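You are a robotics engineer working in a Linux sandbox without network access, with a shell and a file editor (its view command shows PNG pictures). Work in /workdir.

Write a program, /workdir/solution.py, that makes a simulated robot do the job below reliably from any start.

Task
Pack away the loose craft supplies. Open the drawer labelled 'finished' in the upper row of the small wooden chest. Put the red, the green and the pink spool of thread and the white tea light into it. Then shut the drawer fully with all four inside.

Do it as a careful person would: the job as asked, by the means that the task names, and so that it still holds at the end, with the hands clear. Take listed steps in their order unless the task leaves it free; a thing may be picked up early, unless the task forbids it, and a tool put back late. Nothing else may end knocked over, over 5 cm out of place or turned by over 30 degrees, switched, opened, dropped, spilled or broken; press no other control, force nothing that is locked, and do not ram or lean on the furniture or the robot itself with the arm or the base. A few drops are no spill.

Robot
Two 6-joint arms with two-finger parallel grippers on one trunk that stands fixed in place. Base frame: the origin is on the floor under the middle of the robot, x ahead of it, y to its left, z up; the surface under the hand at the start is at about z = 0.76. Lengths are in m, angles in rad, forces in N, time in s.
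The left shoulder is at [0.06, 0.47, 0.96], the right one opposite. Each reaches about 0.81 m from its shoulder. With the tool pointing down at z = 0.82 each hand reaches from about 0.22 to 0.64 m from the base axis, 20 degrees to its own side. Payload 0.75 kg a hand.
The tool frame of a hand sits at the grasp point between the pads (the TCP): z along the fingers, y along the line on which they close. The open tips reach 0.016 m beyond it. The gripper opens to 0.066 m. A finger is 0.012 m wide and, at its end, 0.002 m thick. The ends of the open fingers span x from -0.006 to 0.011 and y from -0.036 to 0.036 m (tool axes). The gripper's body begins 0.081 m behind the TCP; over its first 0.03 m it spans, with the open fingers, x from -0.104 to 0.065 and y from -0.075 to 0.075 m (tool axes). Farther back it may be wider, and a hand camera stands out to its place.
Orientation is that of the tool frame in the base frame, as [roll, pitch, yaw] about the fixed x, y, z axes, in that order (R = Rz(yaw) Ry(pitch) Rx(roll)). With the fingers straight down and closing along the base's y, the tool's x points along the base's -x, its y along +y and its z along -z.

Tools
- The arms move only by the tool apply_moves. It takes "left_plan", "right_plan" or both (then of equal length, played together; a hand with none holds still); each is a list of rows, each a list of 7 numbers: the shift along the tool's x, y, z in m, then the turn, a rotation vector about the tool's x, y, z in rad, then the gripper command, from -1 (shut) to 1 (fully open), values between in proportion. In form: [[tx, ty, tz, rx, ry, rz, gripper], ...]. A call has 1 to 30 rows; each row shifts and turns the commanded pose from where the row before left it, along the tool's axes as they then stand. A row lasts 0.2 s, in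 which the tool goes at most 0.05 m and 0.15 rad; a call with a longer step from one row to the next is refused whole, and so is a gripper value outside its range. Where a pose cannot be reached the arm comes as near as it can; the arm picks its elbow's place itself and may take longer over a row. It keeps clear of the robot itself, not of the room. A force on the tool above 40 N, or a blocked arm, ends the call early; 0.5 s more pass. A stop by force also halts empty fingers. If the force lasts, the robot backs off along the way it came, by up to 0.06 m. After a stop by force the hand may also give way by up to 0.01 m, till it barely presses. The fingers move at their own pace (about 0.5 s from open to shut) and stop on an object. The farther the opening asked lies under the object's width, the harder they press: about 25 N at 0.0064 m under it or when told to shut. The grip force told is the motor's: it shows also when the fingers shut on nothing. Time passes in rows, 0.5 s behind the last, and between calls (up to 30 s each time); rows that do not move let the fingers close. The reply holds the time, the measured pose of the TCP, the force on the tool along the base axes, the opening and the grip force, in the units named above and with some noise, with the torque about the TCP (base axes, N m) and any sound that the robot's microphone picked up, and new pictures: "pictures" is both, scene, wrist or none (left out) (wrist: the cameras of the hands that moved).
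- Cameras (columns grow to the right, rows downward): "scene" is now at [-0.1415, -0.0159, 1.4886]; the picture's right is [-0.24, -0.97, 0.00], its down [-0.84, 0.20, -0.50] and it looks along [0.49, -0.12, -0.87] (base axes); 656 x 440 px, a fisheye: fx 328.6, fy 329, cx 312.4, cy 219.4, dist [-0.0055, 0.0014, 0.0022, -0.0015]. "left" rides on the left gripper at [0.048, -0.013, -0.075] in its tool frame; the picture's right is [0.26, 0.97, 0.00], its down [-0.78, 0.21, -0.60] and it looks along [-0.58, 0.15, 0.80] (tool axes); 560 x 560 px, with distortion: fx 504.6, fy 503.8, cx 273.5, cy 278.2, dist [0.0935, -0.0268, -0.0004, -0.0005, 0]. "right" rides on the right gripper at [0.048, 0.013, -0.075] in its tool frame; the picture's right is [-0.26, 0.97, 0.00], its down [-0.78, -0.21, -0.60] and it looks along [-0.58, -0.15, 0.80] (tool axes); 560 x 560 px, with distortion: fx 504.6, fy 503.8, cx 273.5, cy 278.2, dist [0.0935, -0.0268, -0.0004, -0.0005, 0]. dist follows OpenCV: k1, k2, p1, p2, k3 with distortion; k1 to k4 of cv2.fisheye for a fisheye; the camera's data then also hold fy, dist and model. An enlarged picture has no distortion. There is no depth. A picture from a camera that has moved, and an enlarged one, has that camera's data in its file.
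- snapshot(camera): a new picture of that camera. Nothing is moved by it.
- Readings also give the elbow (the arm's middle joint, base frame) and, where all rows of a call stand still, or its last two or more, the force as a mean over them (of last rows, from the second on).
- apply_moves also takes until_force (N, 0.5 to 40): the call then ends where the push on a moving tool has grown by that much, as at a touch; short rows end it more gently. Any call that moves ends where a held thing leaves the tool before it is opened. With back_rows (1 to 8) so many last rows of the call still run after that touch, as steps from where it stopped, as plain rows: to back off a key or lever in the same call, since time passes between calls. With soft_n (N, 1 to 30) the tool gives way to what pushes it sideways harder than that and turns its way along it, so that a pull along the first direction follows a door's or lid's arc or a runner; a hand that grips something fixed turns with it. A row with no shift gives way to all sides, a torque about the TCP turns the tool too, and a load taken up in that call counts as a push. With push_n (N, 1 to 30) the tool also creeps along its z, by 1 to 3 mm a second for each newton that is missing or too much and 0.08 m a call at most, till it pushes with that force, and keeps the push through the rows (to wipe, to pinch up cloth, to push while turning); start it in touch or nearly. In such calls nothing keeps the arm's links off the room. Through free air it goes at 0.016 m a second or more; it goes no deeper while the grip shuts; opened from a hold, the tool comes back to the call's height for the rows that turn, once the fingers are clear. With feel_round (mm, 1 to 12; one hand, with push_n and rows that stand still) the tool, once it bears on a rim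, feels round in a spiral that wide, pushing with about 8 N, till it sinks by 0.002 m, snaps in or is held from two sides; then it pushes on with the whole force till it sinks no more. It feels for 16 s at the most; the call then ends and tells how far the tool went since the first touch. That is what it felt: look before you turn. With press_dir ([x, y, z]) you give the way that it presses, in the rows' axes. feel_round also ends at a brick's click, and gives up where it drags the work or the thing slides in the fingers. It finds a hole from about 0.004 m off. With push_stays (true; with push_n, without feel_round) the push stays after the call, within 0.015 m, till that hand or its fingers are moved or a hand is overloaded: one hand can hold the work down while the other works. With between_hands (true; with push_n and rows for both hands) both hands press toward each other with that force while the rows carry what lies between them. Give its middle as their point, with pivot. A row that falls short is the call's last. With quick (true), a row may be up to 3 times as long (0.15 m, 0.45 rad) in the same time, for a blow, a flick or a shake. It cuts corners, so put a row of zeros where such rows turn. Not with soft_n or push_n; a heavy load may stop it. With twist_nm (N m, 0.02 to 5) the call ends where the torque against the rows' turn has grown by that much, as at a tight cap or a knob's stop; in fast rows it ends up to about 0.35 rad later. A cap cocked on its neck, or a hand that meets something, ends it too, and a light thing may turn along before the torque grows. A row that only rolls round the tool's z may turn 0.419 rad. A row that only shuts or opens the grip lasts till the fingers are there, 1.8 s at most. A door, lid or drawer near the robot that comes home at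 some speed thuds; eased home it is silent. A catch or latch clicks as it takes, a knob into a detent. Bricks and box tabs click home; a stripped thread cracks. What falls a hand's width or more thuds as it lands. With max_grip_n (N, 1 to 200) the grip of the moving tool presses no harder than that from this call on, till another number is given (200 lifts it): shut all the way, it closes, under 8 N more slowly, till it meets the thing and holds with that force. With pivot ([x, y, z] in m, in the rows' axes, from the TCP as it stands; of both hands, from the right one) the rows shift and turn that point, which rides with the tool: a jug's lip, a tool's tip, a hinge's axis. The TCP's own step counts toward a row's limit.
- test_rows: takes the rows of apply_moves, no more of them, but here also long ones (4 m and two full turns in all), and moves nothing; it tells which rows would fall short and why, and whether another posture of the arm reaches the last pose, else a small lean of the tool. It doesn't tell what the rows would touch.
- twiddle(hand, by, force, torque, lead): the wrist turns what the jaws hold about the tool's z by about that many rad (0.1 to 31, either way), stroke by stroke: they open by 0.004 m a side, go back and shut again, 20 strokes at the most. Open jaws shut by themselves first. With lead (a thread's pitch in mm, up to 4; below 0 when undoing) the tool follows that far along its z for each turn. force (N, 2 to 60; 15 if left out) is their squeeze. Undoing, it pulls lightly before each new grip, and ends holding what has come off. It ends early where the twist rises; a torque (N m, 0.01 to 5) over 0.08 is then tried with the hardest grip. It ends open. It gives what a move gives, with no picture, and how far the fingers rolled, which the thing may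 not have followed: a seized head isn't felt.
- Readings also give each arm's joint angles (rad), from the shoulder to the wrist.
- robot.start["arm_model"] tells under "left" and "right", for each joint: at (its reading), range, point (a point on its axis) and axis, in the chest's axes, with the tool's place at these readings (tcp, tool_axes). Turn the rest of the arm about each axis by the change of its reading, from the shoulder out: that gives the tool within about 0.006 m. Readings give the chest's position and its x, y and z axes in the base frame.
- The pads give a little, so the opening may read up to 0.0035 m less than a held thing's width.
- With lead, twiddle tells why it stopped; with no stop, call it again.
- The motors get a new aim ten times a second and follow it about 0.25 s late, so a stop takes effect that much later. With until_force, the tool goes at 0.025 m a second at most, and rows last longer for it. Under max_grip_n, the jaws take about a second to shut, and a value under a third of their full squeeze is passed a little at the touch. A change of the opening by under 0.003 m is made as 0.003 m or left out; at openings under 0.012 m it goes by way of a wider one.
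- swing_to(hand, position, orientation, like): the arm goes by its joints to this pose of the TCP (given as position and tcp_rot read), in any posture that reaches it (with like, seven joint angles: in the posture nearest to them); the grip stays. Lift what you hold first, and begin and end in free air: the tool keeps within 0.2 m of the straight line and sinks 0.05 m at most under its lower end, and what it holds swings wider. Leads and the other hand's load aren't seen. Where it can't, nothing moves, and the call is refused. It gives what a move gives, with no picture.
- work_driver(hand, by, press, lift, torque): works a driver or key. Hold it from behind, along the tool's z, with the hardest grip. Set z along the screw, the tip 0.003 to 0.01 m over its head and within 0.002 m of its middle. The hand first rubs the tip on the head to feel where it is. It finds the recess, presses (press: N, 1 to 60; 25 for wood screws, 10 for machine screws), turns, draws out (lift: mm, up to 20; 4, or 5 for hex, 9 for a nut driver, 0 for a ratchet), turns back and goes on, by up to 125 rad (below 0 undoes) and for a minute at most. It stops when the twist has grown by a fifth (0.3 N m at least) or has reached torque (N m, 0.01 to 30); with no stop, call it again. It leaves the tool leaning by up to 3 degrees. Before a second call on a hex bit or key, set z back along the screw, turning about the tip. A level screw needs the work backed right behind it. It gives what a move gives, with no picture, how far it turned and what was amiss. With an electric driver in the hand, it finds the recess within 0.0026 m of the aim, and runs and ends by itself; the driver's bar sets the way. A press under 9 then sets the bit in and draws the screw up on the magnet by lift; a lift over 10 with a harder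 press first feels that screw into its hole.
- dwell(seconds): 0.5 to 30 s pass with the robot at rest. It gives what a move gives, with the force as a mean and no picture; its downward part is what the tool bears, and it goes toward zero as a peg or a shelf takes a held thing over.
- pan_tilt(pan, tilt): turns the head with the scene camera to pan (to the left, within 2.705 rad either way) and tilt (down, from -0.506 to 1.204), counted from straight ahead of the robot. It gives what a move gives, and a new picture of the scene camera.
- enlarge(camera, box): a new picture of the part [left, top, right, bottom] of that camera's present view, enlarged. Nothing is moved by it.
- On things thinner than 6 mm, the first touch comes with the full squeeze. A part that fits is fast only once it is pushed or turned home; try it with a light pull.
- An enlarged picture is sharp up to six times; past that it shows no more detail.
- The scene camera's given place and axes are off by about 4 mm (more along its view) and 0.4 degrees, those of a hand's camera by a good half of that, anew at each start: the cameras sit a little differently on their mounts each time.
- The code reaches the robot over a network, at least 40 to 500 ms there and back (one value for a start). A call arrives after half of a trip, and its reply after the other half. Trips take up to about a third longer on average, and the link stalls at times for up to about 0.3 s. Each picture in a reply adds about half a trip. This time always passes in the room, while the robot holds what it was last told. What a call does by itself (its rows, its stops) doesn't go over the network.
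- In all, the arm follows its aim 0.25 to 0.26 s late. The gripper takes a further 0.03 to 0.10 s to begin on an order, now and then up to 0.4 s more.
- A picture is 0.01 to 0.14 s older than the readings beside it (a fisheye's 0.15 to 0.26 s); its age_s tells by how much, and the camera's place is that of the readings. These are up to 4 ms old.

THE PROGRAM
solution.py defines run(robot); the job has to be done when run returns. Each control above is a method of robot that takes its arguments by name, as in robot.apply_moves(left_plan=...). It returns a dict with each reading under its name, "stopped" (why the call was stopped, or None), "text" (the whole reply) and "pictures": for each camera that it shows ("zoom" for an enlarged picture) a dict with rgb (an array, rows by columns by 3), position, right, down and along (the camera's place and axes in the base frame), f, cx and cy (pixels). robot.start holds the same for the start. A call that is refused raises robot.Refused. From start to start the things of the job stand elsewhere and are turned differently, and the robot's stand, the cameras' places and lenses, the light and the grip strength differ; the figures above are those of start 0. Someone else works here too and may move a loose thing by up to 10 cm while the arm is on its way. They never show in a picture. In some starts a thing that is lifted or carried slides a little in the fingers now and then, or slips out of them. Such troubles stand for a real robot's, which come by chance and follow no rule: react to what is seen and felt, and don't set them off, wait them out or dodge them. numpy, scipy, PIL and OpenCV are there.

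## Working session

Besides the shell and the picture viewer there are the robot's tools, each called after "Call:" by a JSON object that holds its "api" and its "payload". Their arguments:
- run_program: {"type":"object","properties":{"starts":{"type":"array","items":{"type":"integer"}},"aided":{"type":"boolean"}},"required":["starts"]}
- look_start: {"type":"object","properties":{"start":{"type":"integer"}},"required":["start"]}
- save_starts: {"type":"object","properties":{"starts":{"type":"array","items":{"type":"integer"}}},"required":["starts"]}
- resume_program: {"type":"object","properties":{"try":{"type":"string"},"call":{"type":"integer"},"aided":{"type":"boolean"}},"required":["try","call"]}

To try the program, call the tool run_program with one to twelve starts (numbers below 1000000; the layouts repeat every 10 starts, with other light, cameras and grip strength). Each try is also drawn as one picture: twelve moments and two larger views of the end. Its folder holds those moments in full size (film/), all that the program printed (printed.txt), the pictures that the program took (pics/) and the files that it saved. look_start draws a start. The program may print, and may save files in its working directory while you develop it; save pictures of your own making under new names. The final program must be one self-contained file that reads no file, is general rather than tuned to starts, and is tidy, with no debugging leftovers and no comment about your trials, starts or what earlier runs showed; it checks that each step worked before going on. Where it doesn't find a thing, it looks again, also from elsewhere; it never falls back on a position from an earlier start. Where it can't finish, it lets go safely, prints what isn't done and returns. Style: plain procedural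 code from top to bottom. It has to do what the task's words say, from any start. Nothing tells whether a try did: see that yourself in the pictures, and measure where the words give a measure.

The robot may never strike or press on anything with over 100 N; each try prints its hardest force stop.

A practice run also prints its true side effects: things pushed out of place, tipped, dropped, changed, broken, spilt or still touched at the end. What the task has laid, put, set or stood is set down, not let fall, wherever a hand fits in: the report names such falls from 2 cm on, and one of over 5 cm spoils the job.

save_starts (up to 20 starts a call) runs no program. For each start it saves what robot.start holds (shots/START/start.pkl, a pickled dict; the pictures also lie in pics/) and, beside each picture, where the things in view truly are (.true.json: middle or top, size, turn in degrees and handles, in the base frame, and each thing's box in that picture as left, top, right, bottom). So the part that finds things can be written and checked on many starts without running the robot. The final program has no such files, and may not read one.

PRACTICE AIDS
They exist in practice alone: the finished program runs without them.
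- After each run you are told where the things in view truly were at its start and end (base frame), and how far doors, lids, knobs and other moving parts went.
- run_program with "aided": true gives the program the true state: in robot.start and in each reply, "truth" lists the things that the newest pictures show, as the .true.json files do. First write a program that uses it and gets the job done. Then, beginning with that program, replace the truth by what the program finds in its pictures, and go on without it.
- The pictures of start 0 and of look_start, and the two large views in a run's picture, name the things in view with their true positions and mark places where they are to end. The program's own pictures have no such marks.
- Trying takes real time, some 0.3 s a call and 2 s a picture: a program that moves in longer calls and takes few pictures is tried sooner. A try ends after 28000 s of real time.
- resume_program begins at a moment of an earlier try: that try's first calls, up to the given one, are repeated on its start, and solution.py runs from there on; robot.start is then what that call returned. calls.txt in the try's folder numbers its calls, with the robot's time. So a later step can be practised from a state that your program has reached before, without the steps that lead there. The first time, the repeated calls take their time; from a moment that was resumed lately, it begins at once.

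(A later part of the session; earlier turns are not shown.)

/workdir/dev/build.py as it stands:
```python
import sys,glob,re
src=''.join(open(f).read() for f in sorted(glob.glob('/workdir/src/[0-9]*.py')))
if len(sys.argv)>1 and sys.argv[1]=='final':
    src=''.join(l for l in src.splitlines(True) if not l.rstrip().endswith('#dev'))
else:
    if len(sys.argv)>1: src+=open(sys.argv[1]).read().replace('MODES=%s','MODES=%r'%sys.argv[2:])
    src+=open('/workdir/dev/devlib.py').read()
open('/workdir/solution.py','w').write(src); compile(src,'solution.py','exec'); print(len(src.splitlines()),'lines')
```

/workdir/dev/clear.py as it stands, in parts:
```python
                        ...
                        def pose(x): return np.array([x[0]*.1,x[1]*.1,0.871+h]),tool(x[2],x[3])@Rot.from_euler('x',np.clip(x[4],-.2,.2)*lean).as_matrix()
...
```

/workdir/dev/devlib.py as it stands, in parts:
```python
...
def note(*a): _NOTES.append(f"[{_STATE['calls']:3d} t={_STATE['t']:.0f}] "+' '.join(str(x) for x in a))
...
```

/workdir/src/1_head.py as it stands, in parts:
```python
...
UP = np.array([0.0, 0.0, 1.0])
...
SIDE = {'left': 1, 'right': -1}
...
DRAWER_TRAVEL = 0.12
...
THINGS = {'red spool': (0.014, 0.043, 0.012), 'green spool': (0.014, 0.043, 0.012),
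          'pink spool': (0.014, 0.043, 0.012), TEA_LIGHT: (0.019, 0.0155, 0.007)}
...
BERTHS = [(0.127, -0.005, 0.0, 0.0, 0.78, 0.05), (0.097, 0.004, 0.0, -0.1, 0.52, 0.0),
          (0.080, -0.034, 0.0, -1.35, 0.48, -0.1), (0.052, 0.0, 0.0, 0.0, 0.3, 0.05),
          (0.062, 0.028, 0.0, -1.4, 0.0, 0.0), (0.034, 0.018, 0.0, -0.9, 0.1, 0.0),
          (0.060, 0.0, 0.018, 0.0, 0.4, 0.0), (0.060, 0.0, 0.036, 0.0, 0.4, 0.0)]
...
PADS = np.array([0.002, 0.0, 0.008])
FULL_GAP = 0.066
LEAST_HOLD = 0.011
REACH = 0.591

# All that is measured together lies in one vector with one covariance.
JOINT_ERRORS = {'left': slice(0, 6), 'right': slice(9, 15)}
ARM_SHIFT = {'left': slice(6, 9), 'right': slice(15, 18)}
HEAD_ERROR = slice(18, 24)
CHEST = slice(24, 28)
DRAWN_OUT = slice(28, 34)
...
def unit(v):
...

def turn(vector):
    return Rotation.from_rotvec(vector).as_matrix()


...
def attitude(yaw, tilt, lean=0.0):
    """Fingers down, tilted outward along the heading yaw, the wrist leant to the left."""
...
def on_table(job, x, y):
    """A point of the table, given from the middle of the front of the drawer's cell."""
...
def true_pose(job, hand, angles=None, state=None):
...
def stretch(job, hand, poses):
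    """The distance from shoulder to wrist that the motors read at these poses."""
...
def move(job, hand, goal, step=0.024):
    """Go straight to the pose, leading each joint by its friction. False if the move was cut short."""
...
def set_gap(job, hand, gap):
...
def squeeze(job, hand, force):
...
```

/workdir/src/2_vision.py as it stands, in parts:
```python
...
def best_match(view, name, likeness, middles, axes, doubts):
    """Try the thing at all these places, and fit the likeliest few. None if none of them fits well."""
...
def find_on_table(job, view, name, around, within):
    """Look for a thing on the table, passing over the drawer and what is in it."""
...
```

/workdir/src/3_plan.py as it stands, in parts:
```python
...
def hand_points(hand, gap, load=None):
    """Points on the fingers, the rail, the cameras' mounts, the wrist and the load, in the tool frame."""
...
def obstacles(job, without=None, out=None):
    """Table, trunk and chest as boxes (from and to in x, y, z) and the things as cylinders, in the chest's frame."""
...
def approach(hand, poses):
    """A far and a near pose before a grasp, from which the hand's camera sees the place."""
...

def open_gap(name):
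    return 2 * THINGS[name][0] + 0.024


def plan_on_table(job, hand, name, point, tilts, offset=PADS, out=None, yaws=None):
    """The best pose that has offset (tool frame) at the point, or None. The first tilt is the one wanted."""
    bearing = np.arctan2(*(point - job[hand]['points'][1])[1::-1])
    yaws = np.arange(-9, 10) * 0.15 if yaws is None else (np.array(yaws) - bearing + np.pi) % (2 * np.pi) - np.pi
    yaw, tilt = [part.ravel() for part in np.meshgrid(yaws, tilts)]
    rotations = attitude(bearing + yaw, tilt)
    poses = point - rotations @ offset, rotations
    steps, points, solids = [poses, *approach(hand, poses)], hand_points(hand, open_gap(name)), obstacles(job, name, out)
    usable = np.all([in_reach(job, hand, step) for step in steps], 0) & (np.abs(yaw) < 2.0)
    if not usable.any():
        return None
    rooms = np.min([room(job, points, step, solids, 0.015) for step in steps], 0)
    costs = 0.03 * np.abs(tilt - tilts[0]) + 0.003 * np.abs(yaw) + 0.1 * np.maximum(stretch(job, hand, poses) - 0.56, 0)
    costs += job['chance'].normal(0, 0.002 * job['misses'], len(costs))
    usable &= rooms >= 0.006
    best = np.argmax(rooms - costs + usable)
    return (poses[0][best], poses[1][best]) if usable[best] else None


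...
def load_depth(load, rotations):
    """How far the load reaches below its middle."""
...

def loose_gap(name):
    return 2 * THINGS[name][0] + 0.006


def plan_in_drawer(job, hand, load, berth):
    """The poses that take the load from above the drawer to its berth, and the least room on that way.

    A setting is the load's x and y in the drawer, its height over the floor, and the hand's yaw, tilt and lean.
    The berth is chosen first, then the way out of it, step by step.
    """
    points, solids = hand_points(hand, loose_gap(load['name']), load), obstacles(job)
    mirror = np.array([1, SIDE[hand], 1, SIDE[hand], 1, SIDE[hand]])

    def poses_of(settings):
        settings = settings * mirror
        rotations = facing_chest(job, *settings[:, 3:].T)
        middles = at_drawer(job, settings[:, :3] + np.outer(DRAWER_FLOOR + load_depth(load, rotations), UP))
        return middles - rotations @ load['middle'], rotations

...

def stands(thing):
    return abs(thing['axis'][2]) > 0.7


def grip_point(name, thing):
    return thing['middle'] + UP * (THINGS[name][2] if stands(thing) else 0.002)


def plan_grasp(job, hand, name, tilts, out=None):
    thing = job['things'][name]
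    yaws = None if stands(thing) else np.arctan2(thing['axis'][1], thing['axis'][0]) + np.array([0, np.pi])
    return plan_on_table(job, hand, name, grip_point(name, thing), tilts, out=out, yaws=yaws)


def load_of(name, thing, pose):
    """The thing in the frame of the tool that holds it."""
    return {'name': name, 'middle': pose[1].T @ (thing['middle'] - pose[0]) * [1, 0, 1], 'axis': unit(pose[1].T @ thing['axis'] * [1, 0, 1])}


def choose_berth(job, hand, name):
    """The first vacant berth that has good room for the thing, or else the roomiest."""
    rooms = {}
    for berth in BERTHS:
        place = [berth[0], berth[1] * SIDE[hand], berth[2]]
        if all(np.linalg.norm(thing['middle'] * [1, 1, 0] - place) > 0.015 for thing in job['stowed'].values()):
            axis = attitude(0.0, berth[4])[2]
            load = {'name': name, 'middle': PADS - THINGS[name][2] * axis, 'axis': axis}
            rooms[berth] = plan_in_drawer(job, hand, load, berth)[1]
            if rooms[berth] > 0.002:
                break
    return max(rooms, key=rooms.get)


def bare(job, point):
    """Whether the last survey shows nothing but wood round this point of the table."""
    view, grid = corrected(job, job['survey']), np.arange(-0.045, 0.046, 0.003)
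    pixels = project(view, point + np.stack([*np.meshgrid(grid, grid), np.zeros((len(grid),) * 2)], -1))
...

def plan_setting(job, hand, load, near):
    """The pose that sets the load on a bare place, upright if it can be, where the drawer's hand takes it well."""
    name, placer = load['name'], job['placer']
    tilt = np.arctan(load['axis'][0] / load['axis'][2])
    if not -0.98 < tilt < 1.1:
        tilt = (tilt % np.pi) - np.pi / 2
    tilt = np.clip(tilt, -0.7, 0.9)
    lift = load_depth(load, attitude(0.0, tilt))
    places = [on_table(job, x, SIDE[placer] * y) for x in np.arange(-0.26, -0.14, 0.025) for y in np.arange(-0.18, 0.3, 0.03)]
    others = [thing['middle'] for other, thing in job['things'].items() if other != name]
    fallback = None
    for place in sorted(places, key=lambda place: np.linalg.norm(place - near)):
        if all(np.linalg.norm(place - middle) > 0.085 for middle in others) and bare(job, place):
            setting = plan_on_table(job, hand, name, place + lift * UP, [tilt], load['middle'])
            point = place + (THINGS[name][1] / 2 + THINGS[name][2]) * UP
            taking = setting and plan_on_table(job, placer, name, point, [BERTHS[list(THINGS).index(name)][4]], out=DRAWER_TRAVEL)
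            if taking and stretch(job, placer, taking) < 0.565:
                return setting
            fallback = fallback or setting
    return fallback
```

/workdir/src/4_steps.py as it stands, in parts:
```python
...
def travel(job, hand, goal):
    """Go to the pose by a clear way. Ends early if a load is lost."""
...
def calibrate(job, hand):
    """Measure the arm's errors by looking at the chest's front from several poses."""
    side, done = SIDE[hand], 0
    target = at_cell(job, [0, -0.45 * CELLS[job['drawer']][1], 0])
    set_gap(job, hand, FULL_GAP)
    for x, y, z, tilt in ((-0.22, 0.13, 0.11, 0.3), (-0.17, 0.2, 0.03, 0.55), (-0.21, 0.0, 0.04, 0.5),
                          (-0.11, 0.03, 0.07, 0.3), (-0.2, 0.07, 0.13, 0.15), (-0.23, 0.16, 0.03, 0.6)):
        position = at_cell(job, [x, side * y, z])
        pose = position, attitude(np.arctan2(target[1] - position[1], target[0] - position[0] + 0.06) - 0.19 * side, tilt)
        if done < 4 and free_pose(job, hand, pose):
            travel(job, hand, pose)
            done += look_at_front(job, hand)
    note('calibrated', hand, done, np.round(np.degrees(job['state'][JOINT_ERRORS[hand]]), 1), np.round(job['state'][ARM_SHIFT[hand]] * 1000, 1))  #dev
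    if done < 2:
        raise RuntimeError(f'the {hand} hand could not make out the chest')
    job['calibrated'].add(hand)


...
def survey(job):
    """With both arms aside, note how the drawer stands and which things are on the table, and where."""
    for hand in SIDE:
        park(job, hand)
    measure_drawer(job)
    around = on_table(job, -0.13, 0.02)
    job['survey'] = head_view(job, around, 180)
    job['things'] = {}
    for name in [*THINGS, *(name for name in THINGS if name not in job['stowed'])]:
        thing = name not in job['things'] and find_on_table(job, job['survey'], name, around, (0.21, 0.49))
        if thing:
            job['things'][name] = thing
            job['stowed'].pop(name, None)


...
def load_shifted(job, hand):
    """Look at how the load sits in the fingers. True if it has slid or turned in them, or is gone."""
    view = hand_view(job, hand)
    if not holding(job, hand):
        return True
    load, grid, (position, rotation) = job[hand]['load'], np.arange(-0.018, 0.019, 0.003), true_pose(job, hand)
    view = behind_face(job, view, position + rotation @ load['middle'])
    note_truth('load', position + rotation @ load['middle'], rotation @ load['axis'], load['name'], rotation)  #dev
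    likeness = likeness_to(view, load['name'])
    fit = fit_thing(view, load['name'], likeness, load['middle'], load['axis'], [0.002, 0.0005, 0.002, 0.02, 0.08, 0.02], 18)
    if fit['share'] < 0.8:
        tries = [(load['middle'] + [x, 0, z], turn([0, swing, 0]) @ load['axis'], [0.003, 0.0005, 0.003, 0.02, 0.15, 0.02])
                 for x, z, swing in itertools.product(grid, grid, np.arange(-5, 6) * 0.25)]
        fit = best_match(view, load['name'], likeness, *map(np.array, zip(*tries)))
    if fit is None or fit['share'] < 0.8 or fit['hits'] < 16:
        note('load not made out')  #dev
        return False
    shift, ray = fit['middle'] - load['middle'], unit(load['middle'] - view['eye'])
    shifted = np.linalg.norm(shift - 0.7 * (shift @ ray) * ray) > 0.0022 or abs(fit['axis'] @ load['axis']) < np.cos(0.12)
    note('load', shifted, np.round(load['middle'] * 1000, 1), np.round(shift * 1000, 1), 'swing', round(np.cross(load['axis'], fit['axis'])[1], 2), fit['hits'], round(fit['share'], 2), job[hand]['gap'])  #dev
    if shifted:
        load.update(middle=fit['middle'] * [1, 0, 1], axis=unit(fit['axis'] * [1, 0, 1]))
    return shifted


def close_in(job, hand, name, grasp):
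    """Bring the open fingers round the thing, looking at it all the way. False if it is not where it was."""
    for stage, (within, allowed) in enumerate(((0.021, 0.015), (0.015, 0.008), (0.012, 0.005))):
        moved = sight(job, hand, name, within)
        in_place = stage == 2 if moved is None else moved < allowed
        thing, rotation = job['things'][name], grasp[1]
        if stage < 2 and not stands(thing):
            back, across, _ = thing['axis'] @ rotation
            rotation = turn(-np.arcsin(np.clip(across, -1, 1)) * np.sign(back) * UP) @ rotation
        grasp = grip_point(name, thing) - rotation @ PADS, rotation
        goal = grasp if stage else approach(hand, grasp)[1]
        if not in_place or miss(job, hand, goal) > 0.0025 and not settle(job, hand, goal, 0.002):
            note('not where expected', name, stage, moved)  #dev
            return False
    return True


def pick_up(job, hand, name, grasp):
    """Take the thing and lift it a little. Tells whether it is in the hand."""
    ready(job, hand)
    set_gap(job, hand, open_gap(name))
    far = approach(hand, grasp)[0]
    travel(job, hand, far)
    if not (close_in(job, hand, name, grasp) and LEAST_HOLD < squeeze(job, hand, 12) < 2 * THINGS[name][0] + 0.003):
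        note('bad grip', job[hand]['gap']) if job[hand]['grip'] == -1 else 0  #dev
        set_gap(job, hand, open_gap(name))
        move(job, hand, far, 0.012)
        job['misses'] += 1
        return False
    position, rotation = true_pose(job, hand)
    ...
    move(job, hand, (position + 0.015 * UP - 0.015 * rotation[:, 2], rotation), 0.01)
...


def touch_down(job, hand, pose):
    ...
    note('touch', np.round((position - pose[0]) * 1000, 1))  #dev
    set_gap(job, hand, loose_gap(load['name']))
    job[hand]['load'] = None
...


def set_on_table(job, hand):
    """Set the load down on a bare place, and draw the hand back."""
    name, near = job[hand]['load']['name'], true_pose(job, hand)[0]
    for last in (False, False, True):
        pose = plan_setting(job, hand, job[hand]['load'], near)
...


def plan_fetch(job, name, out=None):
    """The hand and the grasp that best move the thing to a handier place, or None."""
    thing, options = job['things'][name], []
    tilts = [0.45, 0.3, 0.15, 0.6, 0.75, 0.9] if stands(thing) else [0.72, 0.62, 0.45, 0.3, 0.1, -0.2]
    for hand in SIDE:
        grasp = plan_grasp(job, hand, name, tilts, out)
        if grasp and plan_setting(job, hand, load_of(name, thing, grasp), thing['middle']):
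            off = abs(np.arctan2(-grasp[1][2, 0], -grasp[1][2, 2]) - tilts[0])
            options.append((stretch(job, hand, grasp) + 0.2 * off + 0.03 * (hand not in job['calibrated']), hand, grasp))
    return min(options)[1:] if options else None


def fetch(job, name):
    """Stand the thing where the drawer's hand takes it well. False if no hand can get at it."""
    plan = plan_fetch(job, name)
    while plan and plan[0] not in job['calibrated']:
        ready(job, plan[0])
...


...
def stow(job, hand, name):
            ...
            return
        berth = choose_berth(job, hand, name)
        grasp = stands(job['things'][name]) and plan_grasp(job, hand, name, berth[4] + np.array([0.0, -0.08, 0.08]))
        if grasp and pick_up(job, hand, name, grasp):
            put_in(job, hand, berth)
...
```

```bash
cd /workdir; mkdir -p keep/src_v4b; cp src/*.py keep/src_v4b/; python3 - <<'EOF'
import re
def sub(f,a,b,n=1):
    s=open(f).read(); assert s.count(a)==n,(f,a,s.count(a)); open(f,'w').write(s.replace(a,b))
P,S='src/3_plan.py','src/4_steps.py'
sub(P,'''def open_gap(name):
    return 2 * THINGS[name][0] + 0.024


def plan_on_table(job, hand, name, point, tilts, offset=PADS, out=None, yaws=None):
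    """The best pose that has offset (tool frame) at the point, or None. The first tilt is the one wanted."""
''','''def stands(thing):
    return abs(thing['axis'][2]) > 0.7


def by_ends(load):
    return abs(load['axis'][1]) > 0.7


def seated(name, middle, axis):
    """A load in the tool frame, as the closing fingers centre and square it."""
    return {'name': name, 'middle': middle * [1, 0, 1], 'axis': unit(axis * ([0, 1, 0] if by_ends({'axis': axis}) else [1, 0, 1]))}


def load_of(name, thing, pose):
    return seated(name, pose[1].T @ (thing['middle'] - pose[0]), pose[1].T @ thing['axis'])


def breadth(name, ends):
    return THINGS[name][1] if ends else 2 * THINGS[name][0]


def open_gap(name, ends):
    return min(breadth(name, ends) + 0.024, FULL_GAP)


def loose_gap(load):
    return breadth(load['name'], by_ends(load)) + 0.006


def heading(way):
    return np.arctan2(way[1], way[0])


def plan_on_table(job, hand, name, point, offset, tilts, yaws, ends, out=None):
    """The best pose that has offset (tool frame) at the point, or None. The first tilt is the one wanted."""
''')
sub(P,"bearing = np.arctan2(*(point - job[hand]['points'][1])[1::-1])","bearing = heading(point - job[hand]['points'][1])")
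sub(P,"hand_points(hand, open_gap(name)), obstacles(job, name, out)","hand_points(hand, open_gap(name, ends)), obstacles(job, name, out)")
sub(P,'''def loose_gap(name):
    return 2 * THINGS[name][0] + 0.006


''','')
sub(P,"loose_gap(load['name']), load)","loose_gap(load), load)")
sub(P,'''def stands(thing):
    return abs(thing['axis'][2]) > 0.7


def grip_point''','def grip_point')
a=open(P).read(); i=a.index('def plan_grasp'); j=a.index('def choose_berth')
a=a[:i]+'''def plan_grasp(job, hand, name, thing, tilts, ends=False, out=None):
    """The pose that takes the thing by its sides or by its ends, or None."""
    yaws = None if stands(thing) else heading(thing['axis']) + np.pi * (np.arange(2) + ends / 2)
    return plan_on_table(job, hand, name, grip_point(name, thing), PADS, tilts, yaws, ends, out)


'''+a[j:]
i=a.index('def plan_setting')
a=a[:i]+'''def plan_setting(job, hand, load, near):
    """The pose that sets the load on a bare place where the drawer's hand takes it well, upright if it can be."""
    name, placer, ends = load['name'], job['placer'], by_ends(load)
    tilt = (np.arctan2(load['axis'][0], load['axis'][2]) + np.pi / 2) % np.pi - np.pi / 2
    upright = not ends and -0.98 < tilt < 1.1
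    tilt = np.clip(tilt if upright else 0.3 if ends else tilt % np.pi - np.pi / 2, -0.7, 0.9)
    lift = load_depth(load, attitude(0.0, tilt)) * UP
    places = [on_table(job, x, SIDE[placer] * y) for x in np.arange(-0.26, -0.14, 0.025) for y in np.arange(-0.18, 0.3, 0.03)]
    others = [thing['middle'] for other, thing in job['things'].items() if other != name]
    fallback = None
    for place in sorted(places, key=lambda place: np.linalg.norm(place - near)):
        if all(np.linalg.norm(place - middle) > 0.085 for middle in others) and bare(job, place):
            lengthwise = heading(place - job[placer]['points'][1]) + np.pi * (np.arange(2) + ends / 2)
            yaws = None if upright else np.add.outer(lengthwise, [0.0, -0.4, 0.4]).ravel()
            setting = plan_on_table(job, hand, name, place + lift, load['middle'], [tilt], yaws, ends)
            if setting:
                thing = {'middle': place + lift, 'axis': setting[1] @ load['axis']}
                tilts = [BERTHS[list(THINGS).index(name)][4]] if upright else RIGHTING_TILTS
                taking = plan_grasp(job, placer, name, thing, tilts, out=DRAWER_TRAVEL)
                if taking and stretch(job, placer, taking) < 0.565:
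                    return setting
                fallback = fallback or setting
    return fallback
'''
open(P,'w').write(a)
sub('src/1_head.py','''REACH = 0.591
''','''REACH = 0.591

# The hand's tilts for a grasp, the wanted one first. A lying spool taken at a righting tilt can be stood up.
STANDING_TILTS = [0.45, 0.3, 0.15, 0.6, 0.75, 0.9]
RIGHTING_TILTS = [0.72, 0.62, -0.7, -0.55]
LYING_TILTS = [0.45, 0.3, 0.1, -0.2]
''')
sub(S,'''    job['things'] = {}
    for name in [*THINGS, *(name for name in THINGS if name not in job['stowed'])]:
        thing = name not in job['things'] and find_on_table(job, job['survey'], name, around, (0.21, 0.49))
        if thing:
            job['things'][name] = thing
''','''    lying, job['things'] = {name: thing for name, thing in job['things'].items() if not stands(thing)}, {}
    for name in [*THINGS, *(name for name in THINGS if name not in job['stowed'])]:
        thing = name not in job['things'] and find_on_table(job, job['survey'], name, around, (0.21, 0.49))
        if thing:
            # A lying spool's direction is hard to tell from afar, so what is known of it is kept while it stays put.
            unmoved = name in lying and not stands(thing) and np.linalg.norm(thing['middle'] - lying[name]['middle']) < 0.015
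            job['things'][name] = lying[name] if unmoved else thing
''')
sub(S,'''    if fit['share'] < 0.8:
        tries =''','''    if fit['share'] < 0.8:
        tries =''')
sub(S,'''        fit = best_match(view, load['name'], likeness, *map(np.array, zip(*tries)))
    if fit is None or fit['share'] < 0.8 or fit['hits'] < 16:
''','''        fit = best_match(view, load['name'], likeness, *map(np.array, zip(*tries)))
        fit = fit if fit and fit['share'] > 0.88 else None
    if fit is None or fit['hits'] < 16:
''')
sub(S,"load.update(middle=fit['middle'] * [1, 0, 1], axis=unit(fit['axis'] * [1, 0, 1]))","job[hand]['load'] = seated(load['name'], fit['middle'], fit['axis'])")
sub(S,'''            back, across, _ = thing['axis'] @ rotation
            rotation = turn(-np.arcsin(np.clip(across, -1, 1)) * np.sign(back) * UP) @ rotation
''','''            off_square = (heading(thing['axis']) - heading(rotation[:, 1]) + np.pi / 4) % (np.pi / 2) - np.pi / 4
            rotation = turn(off_square * UP) @ rotation
''')
sub(S,'''    set_gap(job, hand, open_gap(name))
    far = approach(hand, grasp)[0]
    travel(job, hand, far)
    if not (close_in(job, hand, name, grasp) and LEAST_HOLD < squeeze(job, hand, 12) < 2 * THINGS[name][0] + 0.003):
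        note('bad grip', job[hand]['gap']) if job[hand]['grip'] == -1 else 0  #dev
        set_gap(job, hand, open_gap(name))
''','''    ends, far = by_ends(load_of(name, job['things'][name], grasp)), approach(hand, grasp)[0]
    set_gap(job, hand, open_gap(name, ends))
    travel(job, hand, far)
    if not (close_in(job, hand, name, grasp) and LEAST_HOLD < squeeze(job, hand, 12) < breadth(name, ends) + 0.003):
        note('bad grip', job[hand]['gap']) if job[hand]['grip'] == -1 else 0  #dev
        set_gap(job, hand, open_gap(name, ends))
''')
sub(S,"set_gap(job, hand, loose_gap(load['name']))","set_gap(job, hand, loose_gap(load))")
sub(S,"    name, near = job[hand]['load']['name'], true_pose(job, hand)[0]\n","    name, ends, near = job[hand]['load']['name'], by_ends(job[hand]['load']), true_pose(job, hand)[0]\n")
sub(S,'''    set_gap(job, hand, open_gap(name))
    move(job, hand, approach''','''    set_gap(job, hand, open_gap(name, ends))
    move(job, hand, approach''')
a=open(S).read(); i=a.index('def plan_fetch'); j=a.index('def fetch')
a=a[:i]+'''def plan_fetch(job, name, out=None):
    """The hand and the grasp that best move the thing to a handier place, or None."""
    thing, options = job['things'][name], []
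    ways = [(STANDING_TILTS, False)] if stands(thing) else [(RIGHTING_TILTS, False), (LYING_TILTS, False), (STANDING_TILTS, True)]
    for tilts, ends in ways:
        for hand in SIDE:
            grasp = plan_grasp(job, hand, name, thing, tilts, ends, out)
            if grasp and plan_setting(job, hand, load_of(name, thing, grasp), thing['middle']):
                off = abs(np.arctan2(-grasp[1][2, 0], -grasp[1][2, 2]) - tilts[0])
                options.append((stretch(job, hand, grasp) + 0.2 * off + 0.03 * (hand not in job['calibrated']), hand, grasp))
        if options:
            return min(options)[1:]
    return None


'''+a[j:]
open(S,'w').write(a)
sub(S,'''        berth = choose_berth(job, hand, name)
        grasp = stands(job['things'][name]) and plan_grasp(job, hand, name, berth[4] + np.array([0.0, -0.08, 0.08]))
''','''        berth, thing = choose_berth(job, hand, name), job['things'][name]
        grasp = stands(thing) and plan_grasp(job, hand, name, thing, berth[4] + np.array([0.0, -0.08, 0.08]))
''')
sub(S,"attitude(np.arctan2(target[1] - position[1], target[0] - position[0] + 0.06) - 0.19 * side, tilt)","attitude(heading(target + [0.06, 0, 0] - position) - 0.19 * side, tilt)")
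# heading belongs with the geometry
sub(P,'''def heading(way):
    return np.arctan2(way[1], way[0])


''','')
sub('src/1_head.py','''def turn(vector):''','''def heading(way):
    return np.arctan2(way[1], way[0])


def turn(vector):''')
EOF
grep -n 'open_gap\|loose_gap\|plan_on_table(\|plan_grasp(' src/*.py | cut -c1-170; cat /tmp/ly.py
```

```text
src/3_plan.py:137:def open_gap(name, ends):
src/3_plan.py:141:def loose_gap(load):
src/3_plan.py:145:def plan_on_table(job, hand, name, point, offset, tilts, yaws, ends, out=None):
src/3_plan.py:152:    steps, points, solids = [poses, *approach(hand, poses)], hand_points(hand, open_gap(name, ends)), obstacles(job, name, out)
src/3_plan.py:180:    points, solids = hand_points(hand, loose_gap(load), load), obstacles(job)
src/3_plan.py:223:def plan_grasp(job, hand, name, thing, tilts, ends=False, out=None):
src/3_plan.py:226:    return plan_on_table(job, hand, name, grip_point(name, thing), PADS, tilts, yaws, ends, out)
src/3_plan.py:265:            setting = plan_on_table(job, hand, name, place + lift, load['middle'], [tilt], yaws, ends)
src/3_plan.py:269:                taking = plan_grasp(job, placer, name, thing, tilts, out=DRAWER_TRAVEL)
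src/4_steps.py:255:    set_gap(job, hand, open_gap(name, ends))
src/4_steps.py:259:        set_gap(job, hand, open_gap(name, ends))
src/4_steps.py:278:    set_gap(job, hand, loose_gap(load))
src/4_steps.py:299:    set_gap(job, hand, open_gap(name, ends))
src/4_steps.py:309:            grasp = plan_grasp(job, hand, name, thing, tilts, ends, out)
src/4_steps.py:390:        grasp = stands(thing) and plan_grasp(job, hand, name, thing, berth[4] + np.array([0.0, -0.08, 0.08]))
exec(open('/workdir/dev/load.py').read())
import copy
J=pickle.load(open('keep/jobs.pkl','rb')); job=J[sys.argv[1]]; job['calibrated']={'left','right'}
job['things']={k:v for k,v in job['things'].items() if k not in('red spool',)}
out=float(sys.argv[2]); job['state'][DRAWN_OUT][job['drawer']]=out
print('cell: per yaw 0,45,90,135: U=uprights, l=moves lying, .=none')
t=time.time()
for x in np.arange(0.53,0.24,-0.055):
    row=[]
    for y in np.arange(0.36,-0.37,-0.08):
        s=''
        for a in np.arange(4)*np.pi/4:
            th=job['things']['red spool']={'middle':np.array([x,y,table_height(job)+0.014]),'axis':np.array([np.cos(a),np.sin(a),0])}
            if any(np.linalg.norm(th['middle']-o['middle'])<0.04 for k,o in job['things'].items() if k!='red spool'): s+='x'; continue
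            p=plan_fetch(job,'red spool')
            if p is None: s+='.'
            else:
                load=load_of('red spool',th,p[1]); st=plan_setting(job,p[0],load,th['middle']); s+='U' if askew(load,st[1])<0.4 else 'l'
        row.append(s)
    print(round(x,2),' '.join(row),flush=True)
print(time.time()-t)
```

```bash
cd /workdir; sed -i "s/s+='U' if askew(load,st\[1\])<0.4 else 'l'/s+='U' if askew(load,st[1])<0.4 else 'E' if by_ends(load) else 'l'; th2={'middle':st[0]+st[1]@load['middle'],'axis':st[1]@load['axis']}; s=s if s[-1]=='U' or plan_grasp(job,'left','red spool',th2,RIGHTING_TILTS) else s[:-1]+'?'/" /tmp/ly.py; cp /tmp/ly.py dev/ly.py; (python3 /tmp/ly.py 210 0.0005 > /tmp/o1.txt &  python3 /tmp/ly.py 232 0.12 > /tmp/o2.txt; wait); cat /tmp/o1.txt /tmp/o2.txt
```

```text
cell: per yaw 0,45,90,135: U=uprights, l=moves lying, .=none
cell: per yaw 0,45,90,135: U=uprights, l=moves lying, .=noneTraceback (most recent call last):
  File "/tmp/ly.py", line 15, in <module>
    p=plan_fetch(job,'red spool')
  File "prog", line 1337, in plan_fetch
  File "prog", line 981, in plan_grasp
  File "prog", line 913, in plan_on_table
KeyError: 'misses'
Traceback (most recent call last):
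  File "/tmp/ly.py", line 15, in <module>
    p=plan_fetch(job,'red spool')
  File "prog", line 1337, in plan_fetch
  File "prog", line 981, in plan_grasp
  File "prog", line 913, in plan_on_table
KeyError: 'misses'
```

```bash
cd /workdir; sed -i "s/job\['calibrated'\]={'left','right'}/job['calibrated']={'left','right'}; job['misses']=0/" /tmp/ly.py; cp /tmp/ly.py dev/ly.py; (python3 /tmp/ly.py 210 0.0005 > /tmp/o1.txt &  python3 /tmp/ly.py 232 0.12 > /tmp/o2.txt; wait); cat /tmp/o1.txt /tmp/o2.txt
```

```text
cell: per yaw 0,45,90,135: U=uprights, l=moves lying, .=none
0.53 lEUU .... .... ..E. .... .... UUUE UUUU UUUU lUUU
0.48 lUUU xxxx lU.l UUEl UUEl UUUU UlUU UlUU UUUU UUUU
0.42 lUUU UEEl llUE lUUl UUUl UlUU UlUU UlUU UUUU UUUU
0.37 lUUU UUUU xxxx UUUl UUUU UUUU xxxx UlUU UUUU UUUU
0.31 UUUU UUUU lUUl lUUU UUUU lUUU llEU UUUU UUUU UUUU
0.26 UUlU UUll UUlU UUlU UUlU UUlU UUlU UllU UUlU UUlU
20.578989505767822
cell: per yaw 0,45,90,135: U=uprights, l=moves lying, .=none
0.53 .... .... .... .... .... E.U. UUUE UUUU UUUU lUUU
0.48 EUUU .U.U .... .... .... E.U. UlUU UlUU UUUU UUUU
0.42 lUUU EEUl xxxx .... .... U.E. xxxx UlUU UUUU UUUU
0.37 lUUU UUUl UUll E.l. UU.E UlUU xxxx UUUU UUUU UUUU
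0.31 UUUU UUUl UUUl lUUl lUUl llUU UlUU UUUU UUUU UUUU
0.26 UUlU UUlU UUlU lUlU lUlU UUlU lUlU UUlU UUlU UUlU
13.456595659255981
```

```bash
cd /workdir; python3 dev/build.py dev/inject.py drop
```

```text
1582 lines
```

Call:
{"api": "run_program", "payload": {"starts": [341,342,350,353,354,355,356,357,358,359], "aided": true}}

```text
start 341: the program ran to its end; ended at 531 s after 325 calls; force stops 1, the hardest at 40 N; side effects: none; picture: runs/021_start341/film.png
truly, at the start (base frame, m): finished drawer middle [0.612, 0.056, 0.891], slid to 0.0005 (shut 0.0, open 0.12); thread spool middle [0.472, -0.141, 0.781], turned 49.0 degrees; thread spool middle [0.453, -0.089, 0.781], turned -154.0 degrees; thread spool middle [0.507, 0.234, 0.781], turned 72.0 degrees; tea light middle [0.407, 0.075, 0.772], turned 35.0 degrees; circles drawer middle [0.611, 0.184, 0.891], slid to 0.001 (shut 0.0, open 0.12)
truly, at the end (base frame, m): finished drawer middle [0.611, 0.057, 0.891], slid to -0.0 (shut 0.0, open 0.12); thread spool middle [0.65, 0.063, 0.893], turned -107.0 degrees; rings drawer middle [0.61, 0.313, 0.891], slid to 0.0014 (shut 0.0, open 0.12)
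truly, parts that move: finished drawer slides from 0 (shut) to 120 (open) mm: 0.5 at the start, -0 to 120 on the way, -0 at the end; circles drawer slides from 0 (shut) to 120 (open) mm: 1 at the start, 1 to 1 on the way, 1 at the end; rings drawer slides from 0 (shut) to 120 (open) mm: 1.4 at the start, 1.4 to 1.4 on the way, 1.4 at the end; domes drawer slides from 0 (shut) to 120 (open) mm: 0 at the start, 0 to 0 on the way, 0 at the end; caps drawer slides from 0 (shut) to 120 (open) mm: 0.2 at the start, 0.2 to 0.2 on the way, 0.2 at the end; magnets drawer slides from 0 (shut) to 120 (open) mm: 0.1 at the start, 0.1 to 0.1 on the way, 0.1 at the end
Done: the three spools and the tea light are in the drawer, and it is shut.

start 342: the program ran to its end; ended at 386 s after 220 calls; force stops 0; side effects: none; picture: runs/021_start342/film.png
truly, at the start (base frame, m): finished drawer middle [0.612, 0.056, 0.891], slid to 0.0005 (shut 0.0, open 0.12); thread spool middle [0.41, -0.063, 0.781], turned 70.0 degrees; thread spool middle [0.4, -0.123, 0.781], turned 76.0 degrees; thread spool middle [0.429, 0.23, 0.781], turned -131.0 degrees; tea light middle [0.389, 0.084, 0.772], turned -12.0 degrees
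truly, at the end (base frame, m): finished drawer middle [0.612, 0.057, 0.891], slid to -0.0 (shut 0.0, open 0.12); rings drawer middle [0.61, 0.313, 0.891], slid to 0.0014 (shut 0.0, open 0.12)
truly, parts that move: finished drawer slides from 0 (shut) to 120 (open) mm: 0.5 at the start, -0 to 120 on the way, -0 at the end; rings drawer slides from 0 (shut) to 120 (open) mm: 1.4 at the start, 1.4 to 1.4 on the way, 1.4 at the end; circles drawer slides from 0 (shut) to 120 (open) mm: 1 at the start, 1 to 1 on the way, 1 at the end; domes drawer slides from 0 (shut) to 120 (open) mm: 0 at the start, 0 to 0 on the way, 0 at the end; caps drawer slides from 0 (shut) to 120 (open) mm: 0.2 at the start, 0.2 to 0.2 on the way, 0.2 at the end; magnets drawer slides from 0 (shut) to 120 (open) mm: 0.1 at the start, 0.1 to 0.2 on the way, 0.2 at the end
The red spool slipped out of the fingers.
The pink spool slipped out of the fingers.
Done: the three spools and the tea light are in the drawer, and it is shut.

start 350: the program ran to its end; ended at 380 s after 219 calls; force stops 0; side effects: none; picture: runs/021_start350/film.png
truly, at the start (base frame, m): finished drawer middle [0.612, 0.006, 0.891], slid to 0.0005 (shut 0.0, open 0.12); thread spool middle [0.309, -0.06, 0.781], turned -96.0 degrees; thread spool middle [0.354, -0.112, 0.781], turned -109.0 degrees; thread spool middle [0.374, 0.179, 0.781], turned 6.0 degrees; tea light middle [0.457, 0.264, 0.772], turned -61.0 degrees
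truly, at the end (base frame, m): finished drawer middle [0.612, 0.006, 0.891], slid to -0.0 (shut 0.0, open 0.12); thread spool middle [0.65, 0.011, 0.893], turned 63.0 degrees; rings drawer middle [0.61, 0.262, 0.891], slid to 0.0014 (shut 0.0, open 0.12)
truly, parts that move: finished drawer slides from 0 (shut) to 120 (open) mm: 0.5 at the start, -0 to 120 on the way, -0 at the end; rings drawer slides from 0 (shut) to 120 (open) mm: 1.4 at the start, 1.4 to 1.4 on the way, 1.4 at the end; circles drawer slides from 0 (shut) to 120 (open) mm: 1 at the start, 1 to 1 on the way, 1 at the end; domes drawer slides from 0 (shut) to 120 (open) mm: 0 at the start, 0 to 0 on the way, 0 at the end; caps drawer slides from 0 (shut) to 120 (open) mm: 0.2 at the start, 0.2 to 0.2 on the way, 0.2 at the end; magnets drawer slides from 0 (shut) to 120 (open) mm: 0.1 at the start, 0.1 to 0.1 on the way, 0.1 at the end
The red spool slipped out of the fingers.
The white tea light slipped out of the fingers.
Done: the three spools and the tea light are in the drawer, and it is shut.

start 353: the program ran to its end; ended at 630 s after 355 calls; force stops 0; side effects: thread spool was dropped, not set down; thread spool was let fall 18 cm into its place; picture: runs/021_start353/film.png
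truly, at the start (base frame, m): finished drawer middle [0.612, 0.056, 0.891], slid to 0.0005 (shut 0.0, open 0.12); thread spool middle [0.479, -0.083, 0.781], turned -2.0 degrees; thread spool middle [0.464, -0.006, 0.781], turned 64.0 degrees; thread spool middle [0.288, 0.278, 0.781], turned -18.0 degrees; tea light middle [0.355, 0.135, 0.772], turned -138.0 degrees; circles drawer middle [0.611, 0.184, 0.891], slid to 0.001 (shut 0.0, open 0.12)
truly, at the end (base frame, m): finished drawer middle [0.612, 0.057, 0.891], slid to -0.0 (shut 0.0, open 0.12); thread spool middle [0.494, 0.247, 0.774], turned -2.0 degrees; tea light middle [0.631, 0.028, 0.884], turned -146.0 degrees; rings drawer middle [0.61, 0.313, 0.891], slid to 0.0014 (shut 0.0, open 0.12)
truly, parts that move: finished drawer slides from 0 (shut) to 120 (open) mm: 0.5 at the start, -0 to 120 on the way, -0 at the end; circles drawer slides from 0 (shut) to 120 (open) mm: 1 at the start, 1 to 1 on the way, 1 at the end; rings drawer slides from 0 (shut) to 120 (open) mm: 1.4 at the start, 1.4 to 1.5 on the way, 1.4 at the end; domes drawer slides from 0 (shut) to 120 (open) mm: 0 at the start, 0 to 0 on the way, 0 at the end; caps drawer slides from 0 (shut) to 120 (open) mm: 0.2 at the start, 0.2 to 0.2 on the way, 0.2 at the end; magnets drawer slides from 0 (shut) to 120 (open) mm: 0.1 at the start, 0.1 to 0.1 on the way, 0.1 at the end
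The pink spool slipped out of the fingers.
The white tea light slipped out of the fingers.
Not finished. Not in the drawer: pink spool

start 354: the program ran to its end; ended at 470 s after 233 calls; force stops 0; side effects: none; picture: runs/021_start354/film.png
truly, at the start (base frame, m): finished drawer middle [0.612, 0.056, 0.891], slid to 0.0005 (shut 0.0, open 0.12); thread spool middle [0.415, 0.012, 0.781], turned 109.0 degrees; thread spool middle [0.337, -0.133, 0.781], turned -171.0 degrees; thread spool middle [0.391, 0.265, 0.781], turned -79.0 degrees; tea light middle [0.337, 0.243, 0.772], turned 170.0 degrees; circles drawer middle [0.611, 0.184, 0.891], slid to 0.001 (shut 0.0, open 0.12)
truly, at the end (base frame, m): finished drawer middle [0.612, 0.056, 0.891], slid to -0.0 (shut 0.0, open 0.12); thread spool middle [0.624, 0.072, 0.893], turned -79.0 degrees; tea light middle [0.632, 0.03, 0.884], turned -105.0 degrees; rings drawer middle [0.61, 0.312, 0.891], slid to 0.0014 (shut 0.0, open 0.12)
truly, parts that move: finished drawer slides from 0 (shut) to 120 (open) mm: 0.5 at the start, -0 to 120 on the way, -0 at the end; circles drawer slides from 0 (shut) to 120 (open) mm: 1 at the start, 1 to 1 on the way, 1 at the end; rings drawer slides from 0 (shut) to 120 (open) mm: 1.4 at the start, 1.4 to 1.4 on the way, 1.4 at the end; domes drawer slides from 0 (shut) to 120 (open) mm: 0 at the start, 0 to 0 on the way, 0 at the end; magnets drawer slides from 0 (shut) to 120 (open) mm: 0.1 at the start, 0.1 to 0.1 on the way, 0.1 at the end; caps drawer slides from 0 (shut) to 120 (open) mm: 0.2 at the start, 0.2 to 0.2 on the way, 0.2 at the end
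The green spool slipped out of the fingers.
The pink spool slipped out of the fingers.
Done: the three spools and the tea light are in the drawer, and it is shut.

start 355: the program ran to its end; ended at 627 s after 365 calls; force stops 1, the hardest at 40 N; side effects: none; picture: runs/021_start355/film.png
truly, at the start (base frame, m): finished drawer middle [0.612, 0.056, 0.891], slid to 0.0005 (shut 0.0, open 0.12); thread spool middle [0.4, -0.056, 0.781], turned -47.0 degrees; thread spool middle [0.322, -0.132, 0.781], turned 141.0 degrees; thread spool middle [0.302, 0.185, 0.781], turned -115.0 degrees; tea light middle [0.379, 0.174, 0.772], turned -87.0 degrees; circles drawer middle [0.611, 0.184, 0.891], slid to 0.001 (shut 0.0, open 0.12)
truly, at the end (base frame, m): finished drawer middle [0.612, 0.056, 0.891], slid to -0.0 (shut 0.0, open 0.12); thread spool middle [0.604, 0.077, 0.893], turned -60.0 degrees; tea light middle [0.641, 0.046, 0.884], turned -15.0 degrees; rings drawer middle [0.61, 0.312, 0.891], slid to 0.0014 (shut 0.0, open 0.12)
truly, parts that move: finished drawer slides from 0 (shut) to 120 (open) mm: 0.5 at the start, -0 to 120 on the way, -0 at the end; circles drawer slides from 0 (shut) to 120 (open) mm: 1 at the start, 1 to 1 on the way, 1 at the end; rings drawer slides from 0 (shut) to 120 (open) mm: 1.4 at the start, 1.4 to 1.4 on the way, 1.4 at the end; domes drawer slides from 0 (shut) to 120 (open) mm: 0 at the start, 0 to 0 on the way, 0 at the end; caps drawer slides from 0 (shut) to 120 (open) mm: 0.2 at the start, 0.2 to 0.2 on the way, 0.2 at the end; magnets drawer slides from 0 (shut) to 120 (open) mm: 0.1 at the start, 0.1 to 0.2 on the way, 0.2 at the end
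The red spool slipped out of the fingers.
The green spool slipped out of the fingers.
Done: the three spools and the tea light are in the drawer, and it is shut.

start 356: the program ran to its end; ended at 411 s after 231 calls; force stops 0; side effects: none; picture: runs/021_start356/film.png
truly, at the start (base frame, m): finished drawer middle [0.612, 0.106, 0.891], slid to 0.0005 (shut 0.0, open 0.12); thread spool middle [0.387, -0.121, 0.781], turned -133.0 degrees; thread spool middle [0.358, 0.094, 0.781], turned 15.0 degrees; thread spool middle [0.449, 0.416, 0.781], turned 76.0 degrees; tea light middle [0.496, 0.262, 0.772], turned -65.0 degrees
truly, at the end (base frame, m): finished drawer middle [0.612, 0.106, 0.891], slid to -0.0 (shut 0.0, open 0.12); tea light middle [0.628, 0.08, 0.884], turned -173.0 degrees; rings drawer middle [0.61, 0.362, 0.891], slid to 0.0014 (shut 0.0, open 0.12); circles drawer middle [0.611, 0.234, 0.891], slid to 0.001 (shut 0.0, open 0.12)
truly, parts that move: finished drawer slides from 0 (shut) to 120 (open) mm: 0.5 at the start, -0 to 120 on the way, -0 at the end; rings drawer slides from 0 (shut) to 120 (open) mm: 1.4 at the start, 1.4 to 1.4 on the way, 1.4 at the end; circles drawer slides from 0 (shut) to 120 (open) mm: 1 at the start, 1 to 1 on the way, 1 at the end; domes drawer slides from 0 (shut) to 120 (open) mm: 0 at the start, 0 to 0 on the way, 0 at the end; caps drawer slides from 0 (shut) to 120 (open) mm: 0.2 at the start, 0.2 to 0.2 on the way, 0.2 at the end; magnets drawer slides from 0 (shut) to 120 (open) mm: 0.1 at the start, 0.1 to 0.1 on the way, 0.1 at the end
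The pink spool slipped out of the fingers.
The white tea light slipped out of the fingers.
Done: the three spools and the tea light are in the drawer, and it is shut.

start 357: the program ran to its end; ended at 650 s after 329 calls; force stops 0; side effects: none; picture: runs/021_start357/film.png
truly, at the start (base frame, m): finished drawer middle [0.612, 0.056, 0.891], slid to 0.0005 (shut 0.0, open 0.12); thread spool middle [0.368, -0.184, 0.781], turned -145.0 degrees; thread spool middle [0.366, -0.005, 0.781], turned 149.0 degrees; thread spool middle [0.415, 0.344, 0.781], turned -60.0 degrees; tea light middle [0.457, 0.1, 0.772], turned -164.0 degrees
truly, at the end (base frame, m): finished drawer middle [0.611, 0.057, 0.891], slid to -0.0 (shut 0.0, open 0.12); thread spool middle [0.642, 0.065, 0.893], turned -169.0 degrees; thread spool middle [0.634, 0.024, 0.893], turned -91.0 degrees; rings drawer middle [0.61, 0.313, 0.891], slid to 0.0014 (shut 0.0, open 0.12)
truly, parts that move: finished drawer slides from 0 (shut) to 120 (open) mm: 0.5 at the start, -0 to 120 on the way, -0 at the end; rings drawer slides from 0 (shut) to 120 (open) mm: 1.4 at the start, 1.4 to 1.4 on the way, 1.4 at the end; circles drawer slides from 0 (shut) to 120 (open) mm: 1 at the start, 1 to 1 on the way, 1 at the end; domes drawer slides from 0 (shut) to 120 (open) mm: 0 at the start, 0 to 0 on the way, 0 at the end; caps drawer slides from 0 (shut) to 120 (open) mm: 0.2 at the start, 0.1 to 0.2 on the way, 0.1 at the end; magnets drawer slides from 0 (shut) to 120 (open) mm: 0.1 at the start, 0.1 to 0.1 on the way, 0.1 at the end; punch lever turns from 0 (shut) to 14 (open) degrees: -0 at the start, -0 to -0 on the way, -0 at the end
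The red spool slipped out of the fingers.
The green spool slipped out of the fingers.
Done: the three spools and the tea light are in the drawer, and it is shut.

start 358: the program ran to its end; ended at 925 s after 514 calls; force stops 0; side effects: none; picture: runs/021_start358/film.png
truly, at the start (base frame, m): finished drawer middle [0.612, 0.056, 0.891], slid to 0.0005 (shut 0.0, open 0.12); thread spool middle [0.479, -0.176, 0.781], turned 81.0 degrees; thread spool middle [0.3, -0.235, 0.781], turned -117.0 degrees; thread spool middle [0.364, 0.372, 0.781], turned -110.0 degrees; tea light middle [0.425, 0.195, 0.772], turned -78.0 degrees; circles drawer middle [0.611, 0.184, 0.891], slid to 0.001 (shut 0.0, open 0.12)
truly, at the end (base frame, m): finished drawer middle [0.612, 0.056, 0.891], slid to -0.0 (shut 0.0, open 0.12); tea light middle [0.631, 0.028, 0.884], turned -107.0 degrees; rings drawer middle [0.61, 0.312, 0.891], slid to 0.0015 (shut 0.0, open 0.12)
truly, parts that move: finished drawer slides from 0 (shut) to 120 (open) mm: 0.5 at the start, -0 to 120 on the way, -0 at the end; circles drawer slides from 0 (shut) to 120 (open) mm: 1 at the start, 1 to 1 on the way, 1 at the end; rings drawer slides from 0 (shut) to 120 (open) mm: 1.4 at the start, 1.4 to 1.5 on the way, 1.5 at the end; domes drawer slides from 0 (shut) to 120 (open) mm: 0 at the start, 0 to 0 on the way, 0 at the end; magnets drawer slides from 0 (shut) to 120 (open) mm: 0.1 at the start, 0.1 to 0.1 on the way, 0.1 at the end; caps drawer slides from 0 (shut) to 120 (open) mm: 0.2 at the start, 0.2 to 0.2 on the way, 0.2 at the end
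The red spool slipped out of the fingers.
The pink spool slipped out of the fingers.
Done: the three spools and the tea light are in the drawer, and it is shut.

start 359: the program ran to its end; ended at 755 s after 388 calls; force stops 0; side effects: none; picture: runs/021_start359/film.png
truly, at the start (base frame, m): finished drawer middle [0.612, 0.006, 0.891], slid to 0.0005 (shut 0.0, open 0.12); thread spool middle [0.315, -0.08, 0.781], turned -91.0 degrees; thread spool middle [0.366, -0.266, 0.781], turned 40.0 degrees; thread spool middle [0.322, 0.24, 0.781], turned 158.0 degrees; tea light middle [0.356, 0.005, 0.772], turned 70.0 degrees
truly, at the end (base frame, m): finished drawer middle [0.612, 0.006, 0.891], slid to -0.0 (shut 0.0, open 0.12); thread spool middle [0.603, 0.012, 0.893], turned 127.0 degrees; tea light middle [0.632, -0.017, 0.884], turned 65.0 degrees; rings drawer middle [0.61, 0.262, 0.891], slid to 0.0014 (shut 0.0, open 0.12)
truly, parts that move: finished drawer slides from 0 (shut) to 120 (open) mm: 0.5 at the start, -0 to 120 on the way, -0 at the end; rings drawer slides from 0 (shut) to 120 (open) mm: 1.4 at the start, 1.4 to 1.4 on the way, 1.4 at the end; circles drawer slides from 0 (shut) to 120 (open) mm: 1 at the start, 1 to 1 on the way, 1 at the end; domes drawer slides from 0 (shut) to 120 (open) mm: 0 at the start, 0 to 0 on the way, 0 at the end; magnets drawer slides from 0 (shut) to 120 (open) mm: 0.1 at the start, 0.1 to 0.1 on the way, 0.1 at the end; caps drawer slides from 0 (shut) to 120 (open) mm: 0.2 at the start, 0.2 to 0.2 on the way, 0.2 at the end
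The green spool slipped out of the fingers.
The pink spool slipped out of the fingers.
Done: the three spools and the tea light are in the drawer, and it is shut.
```

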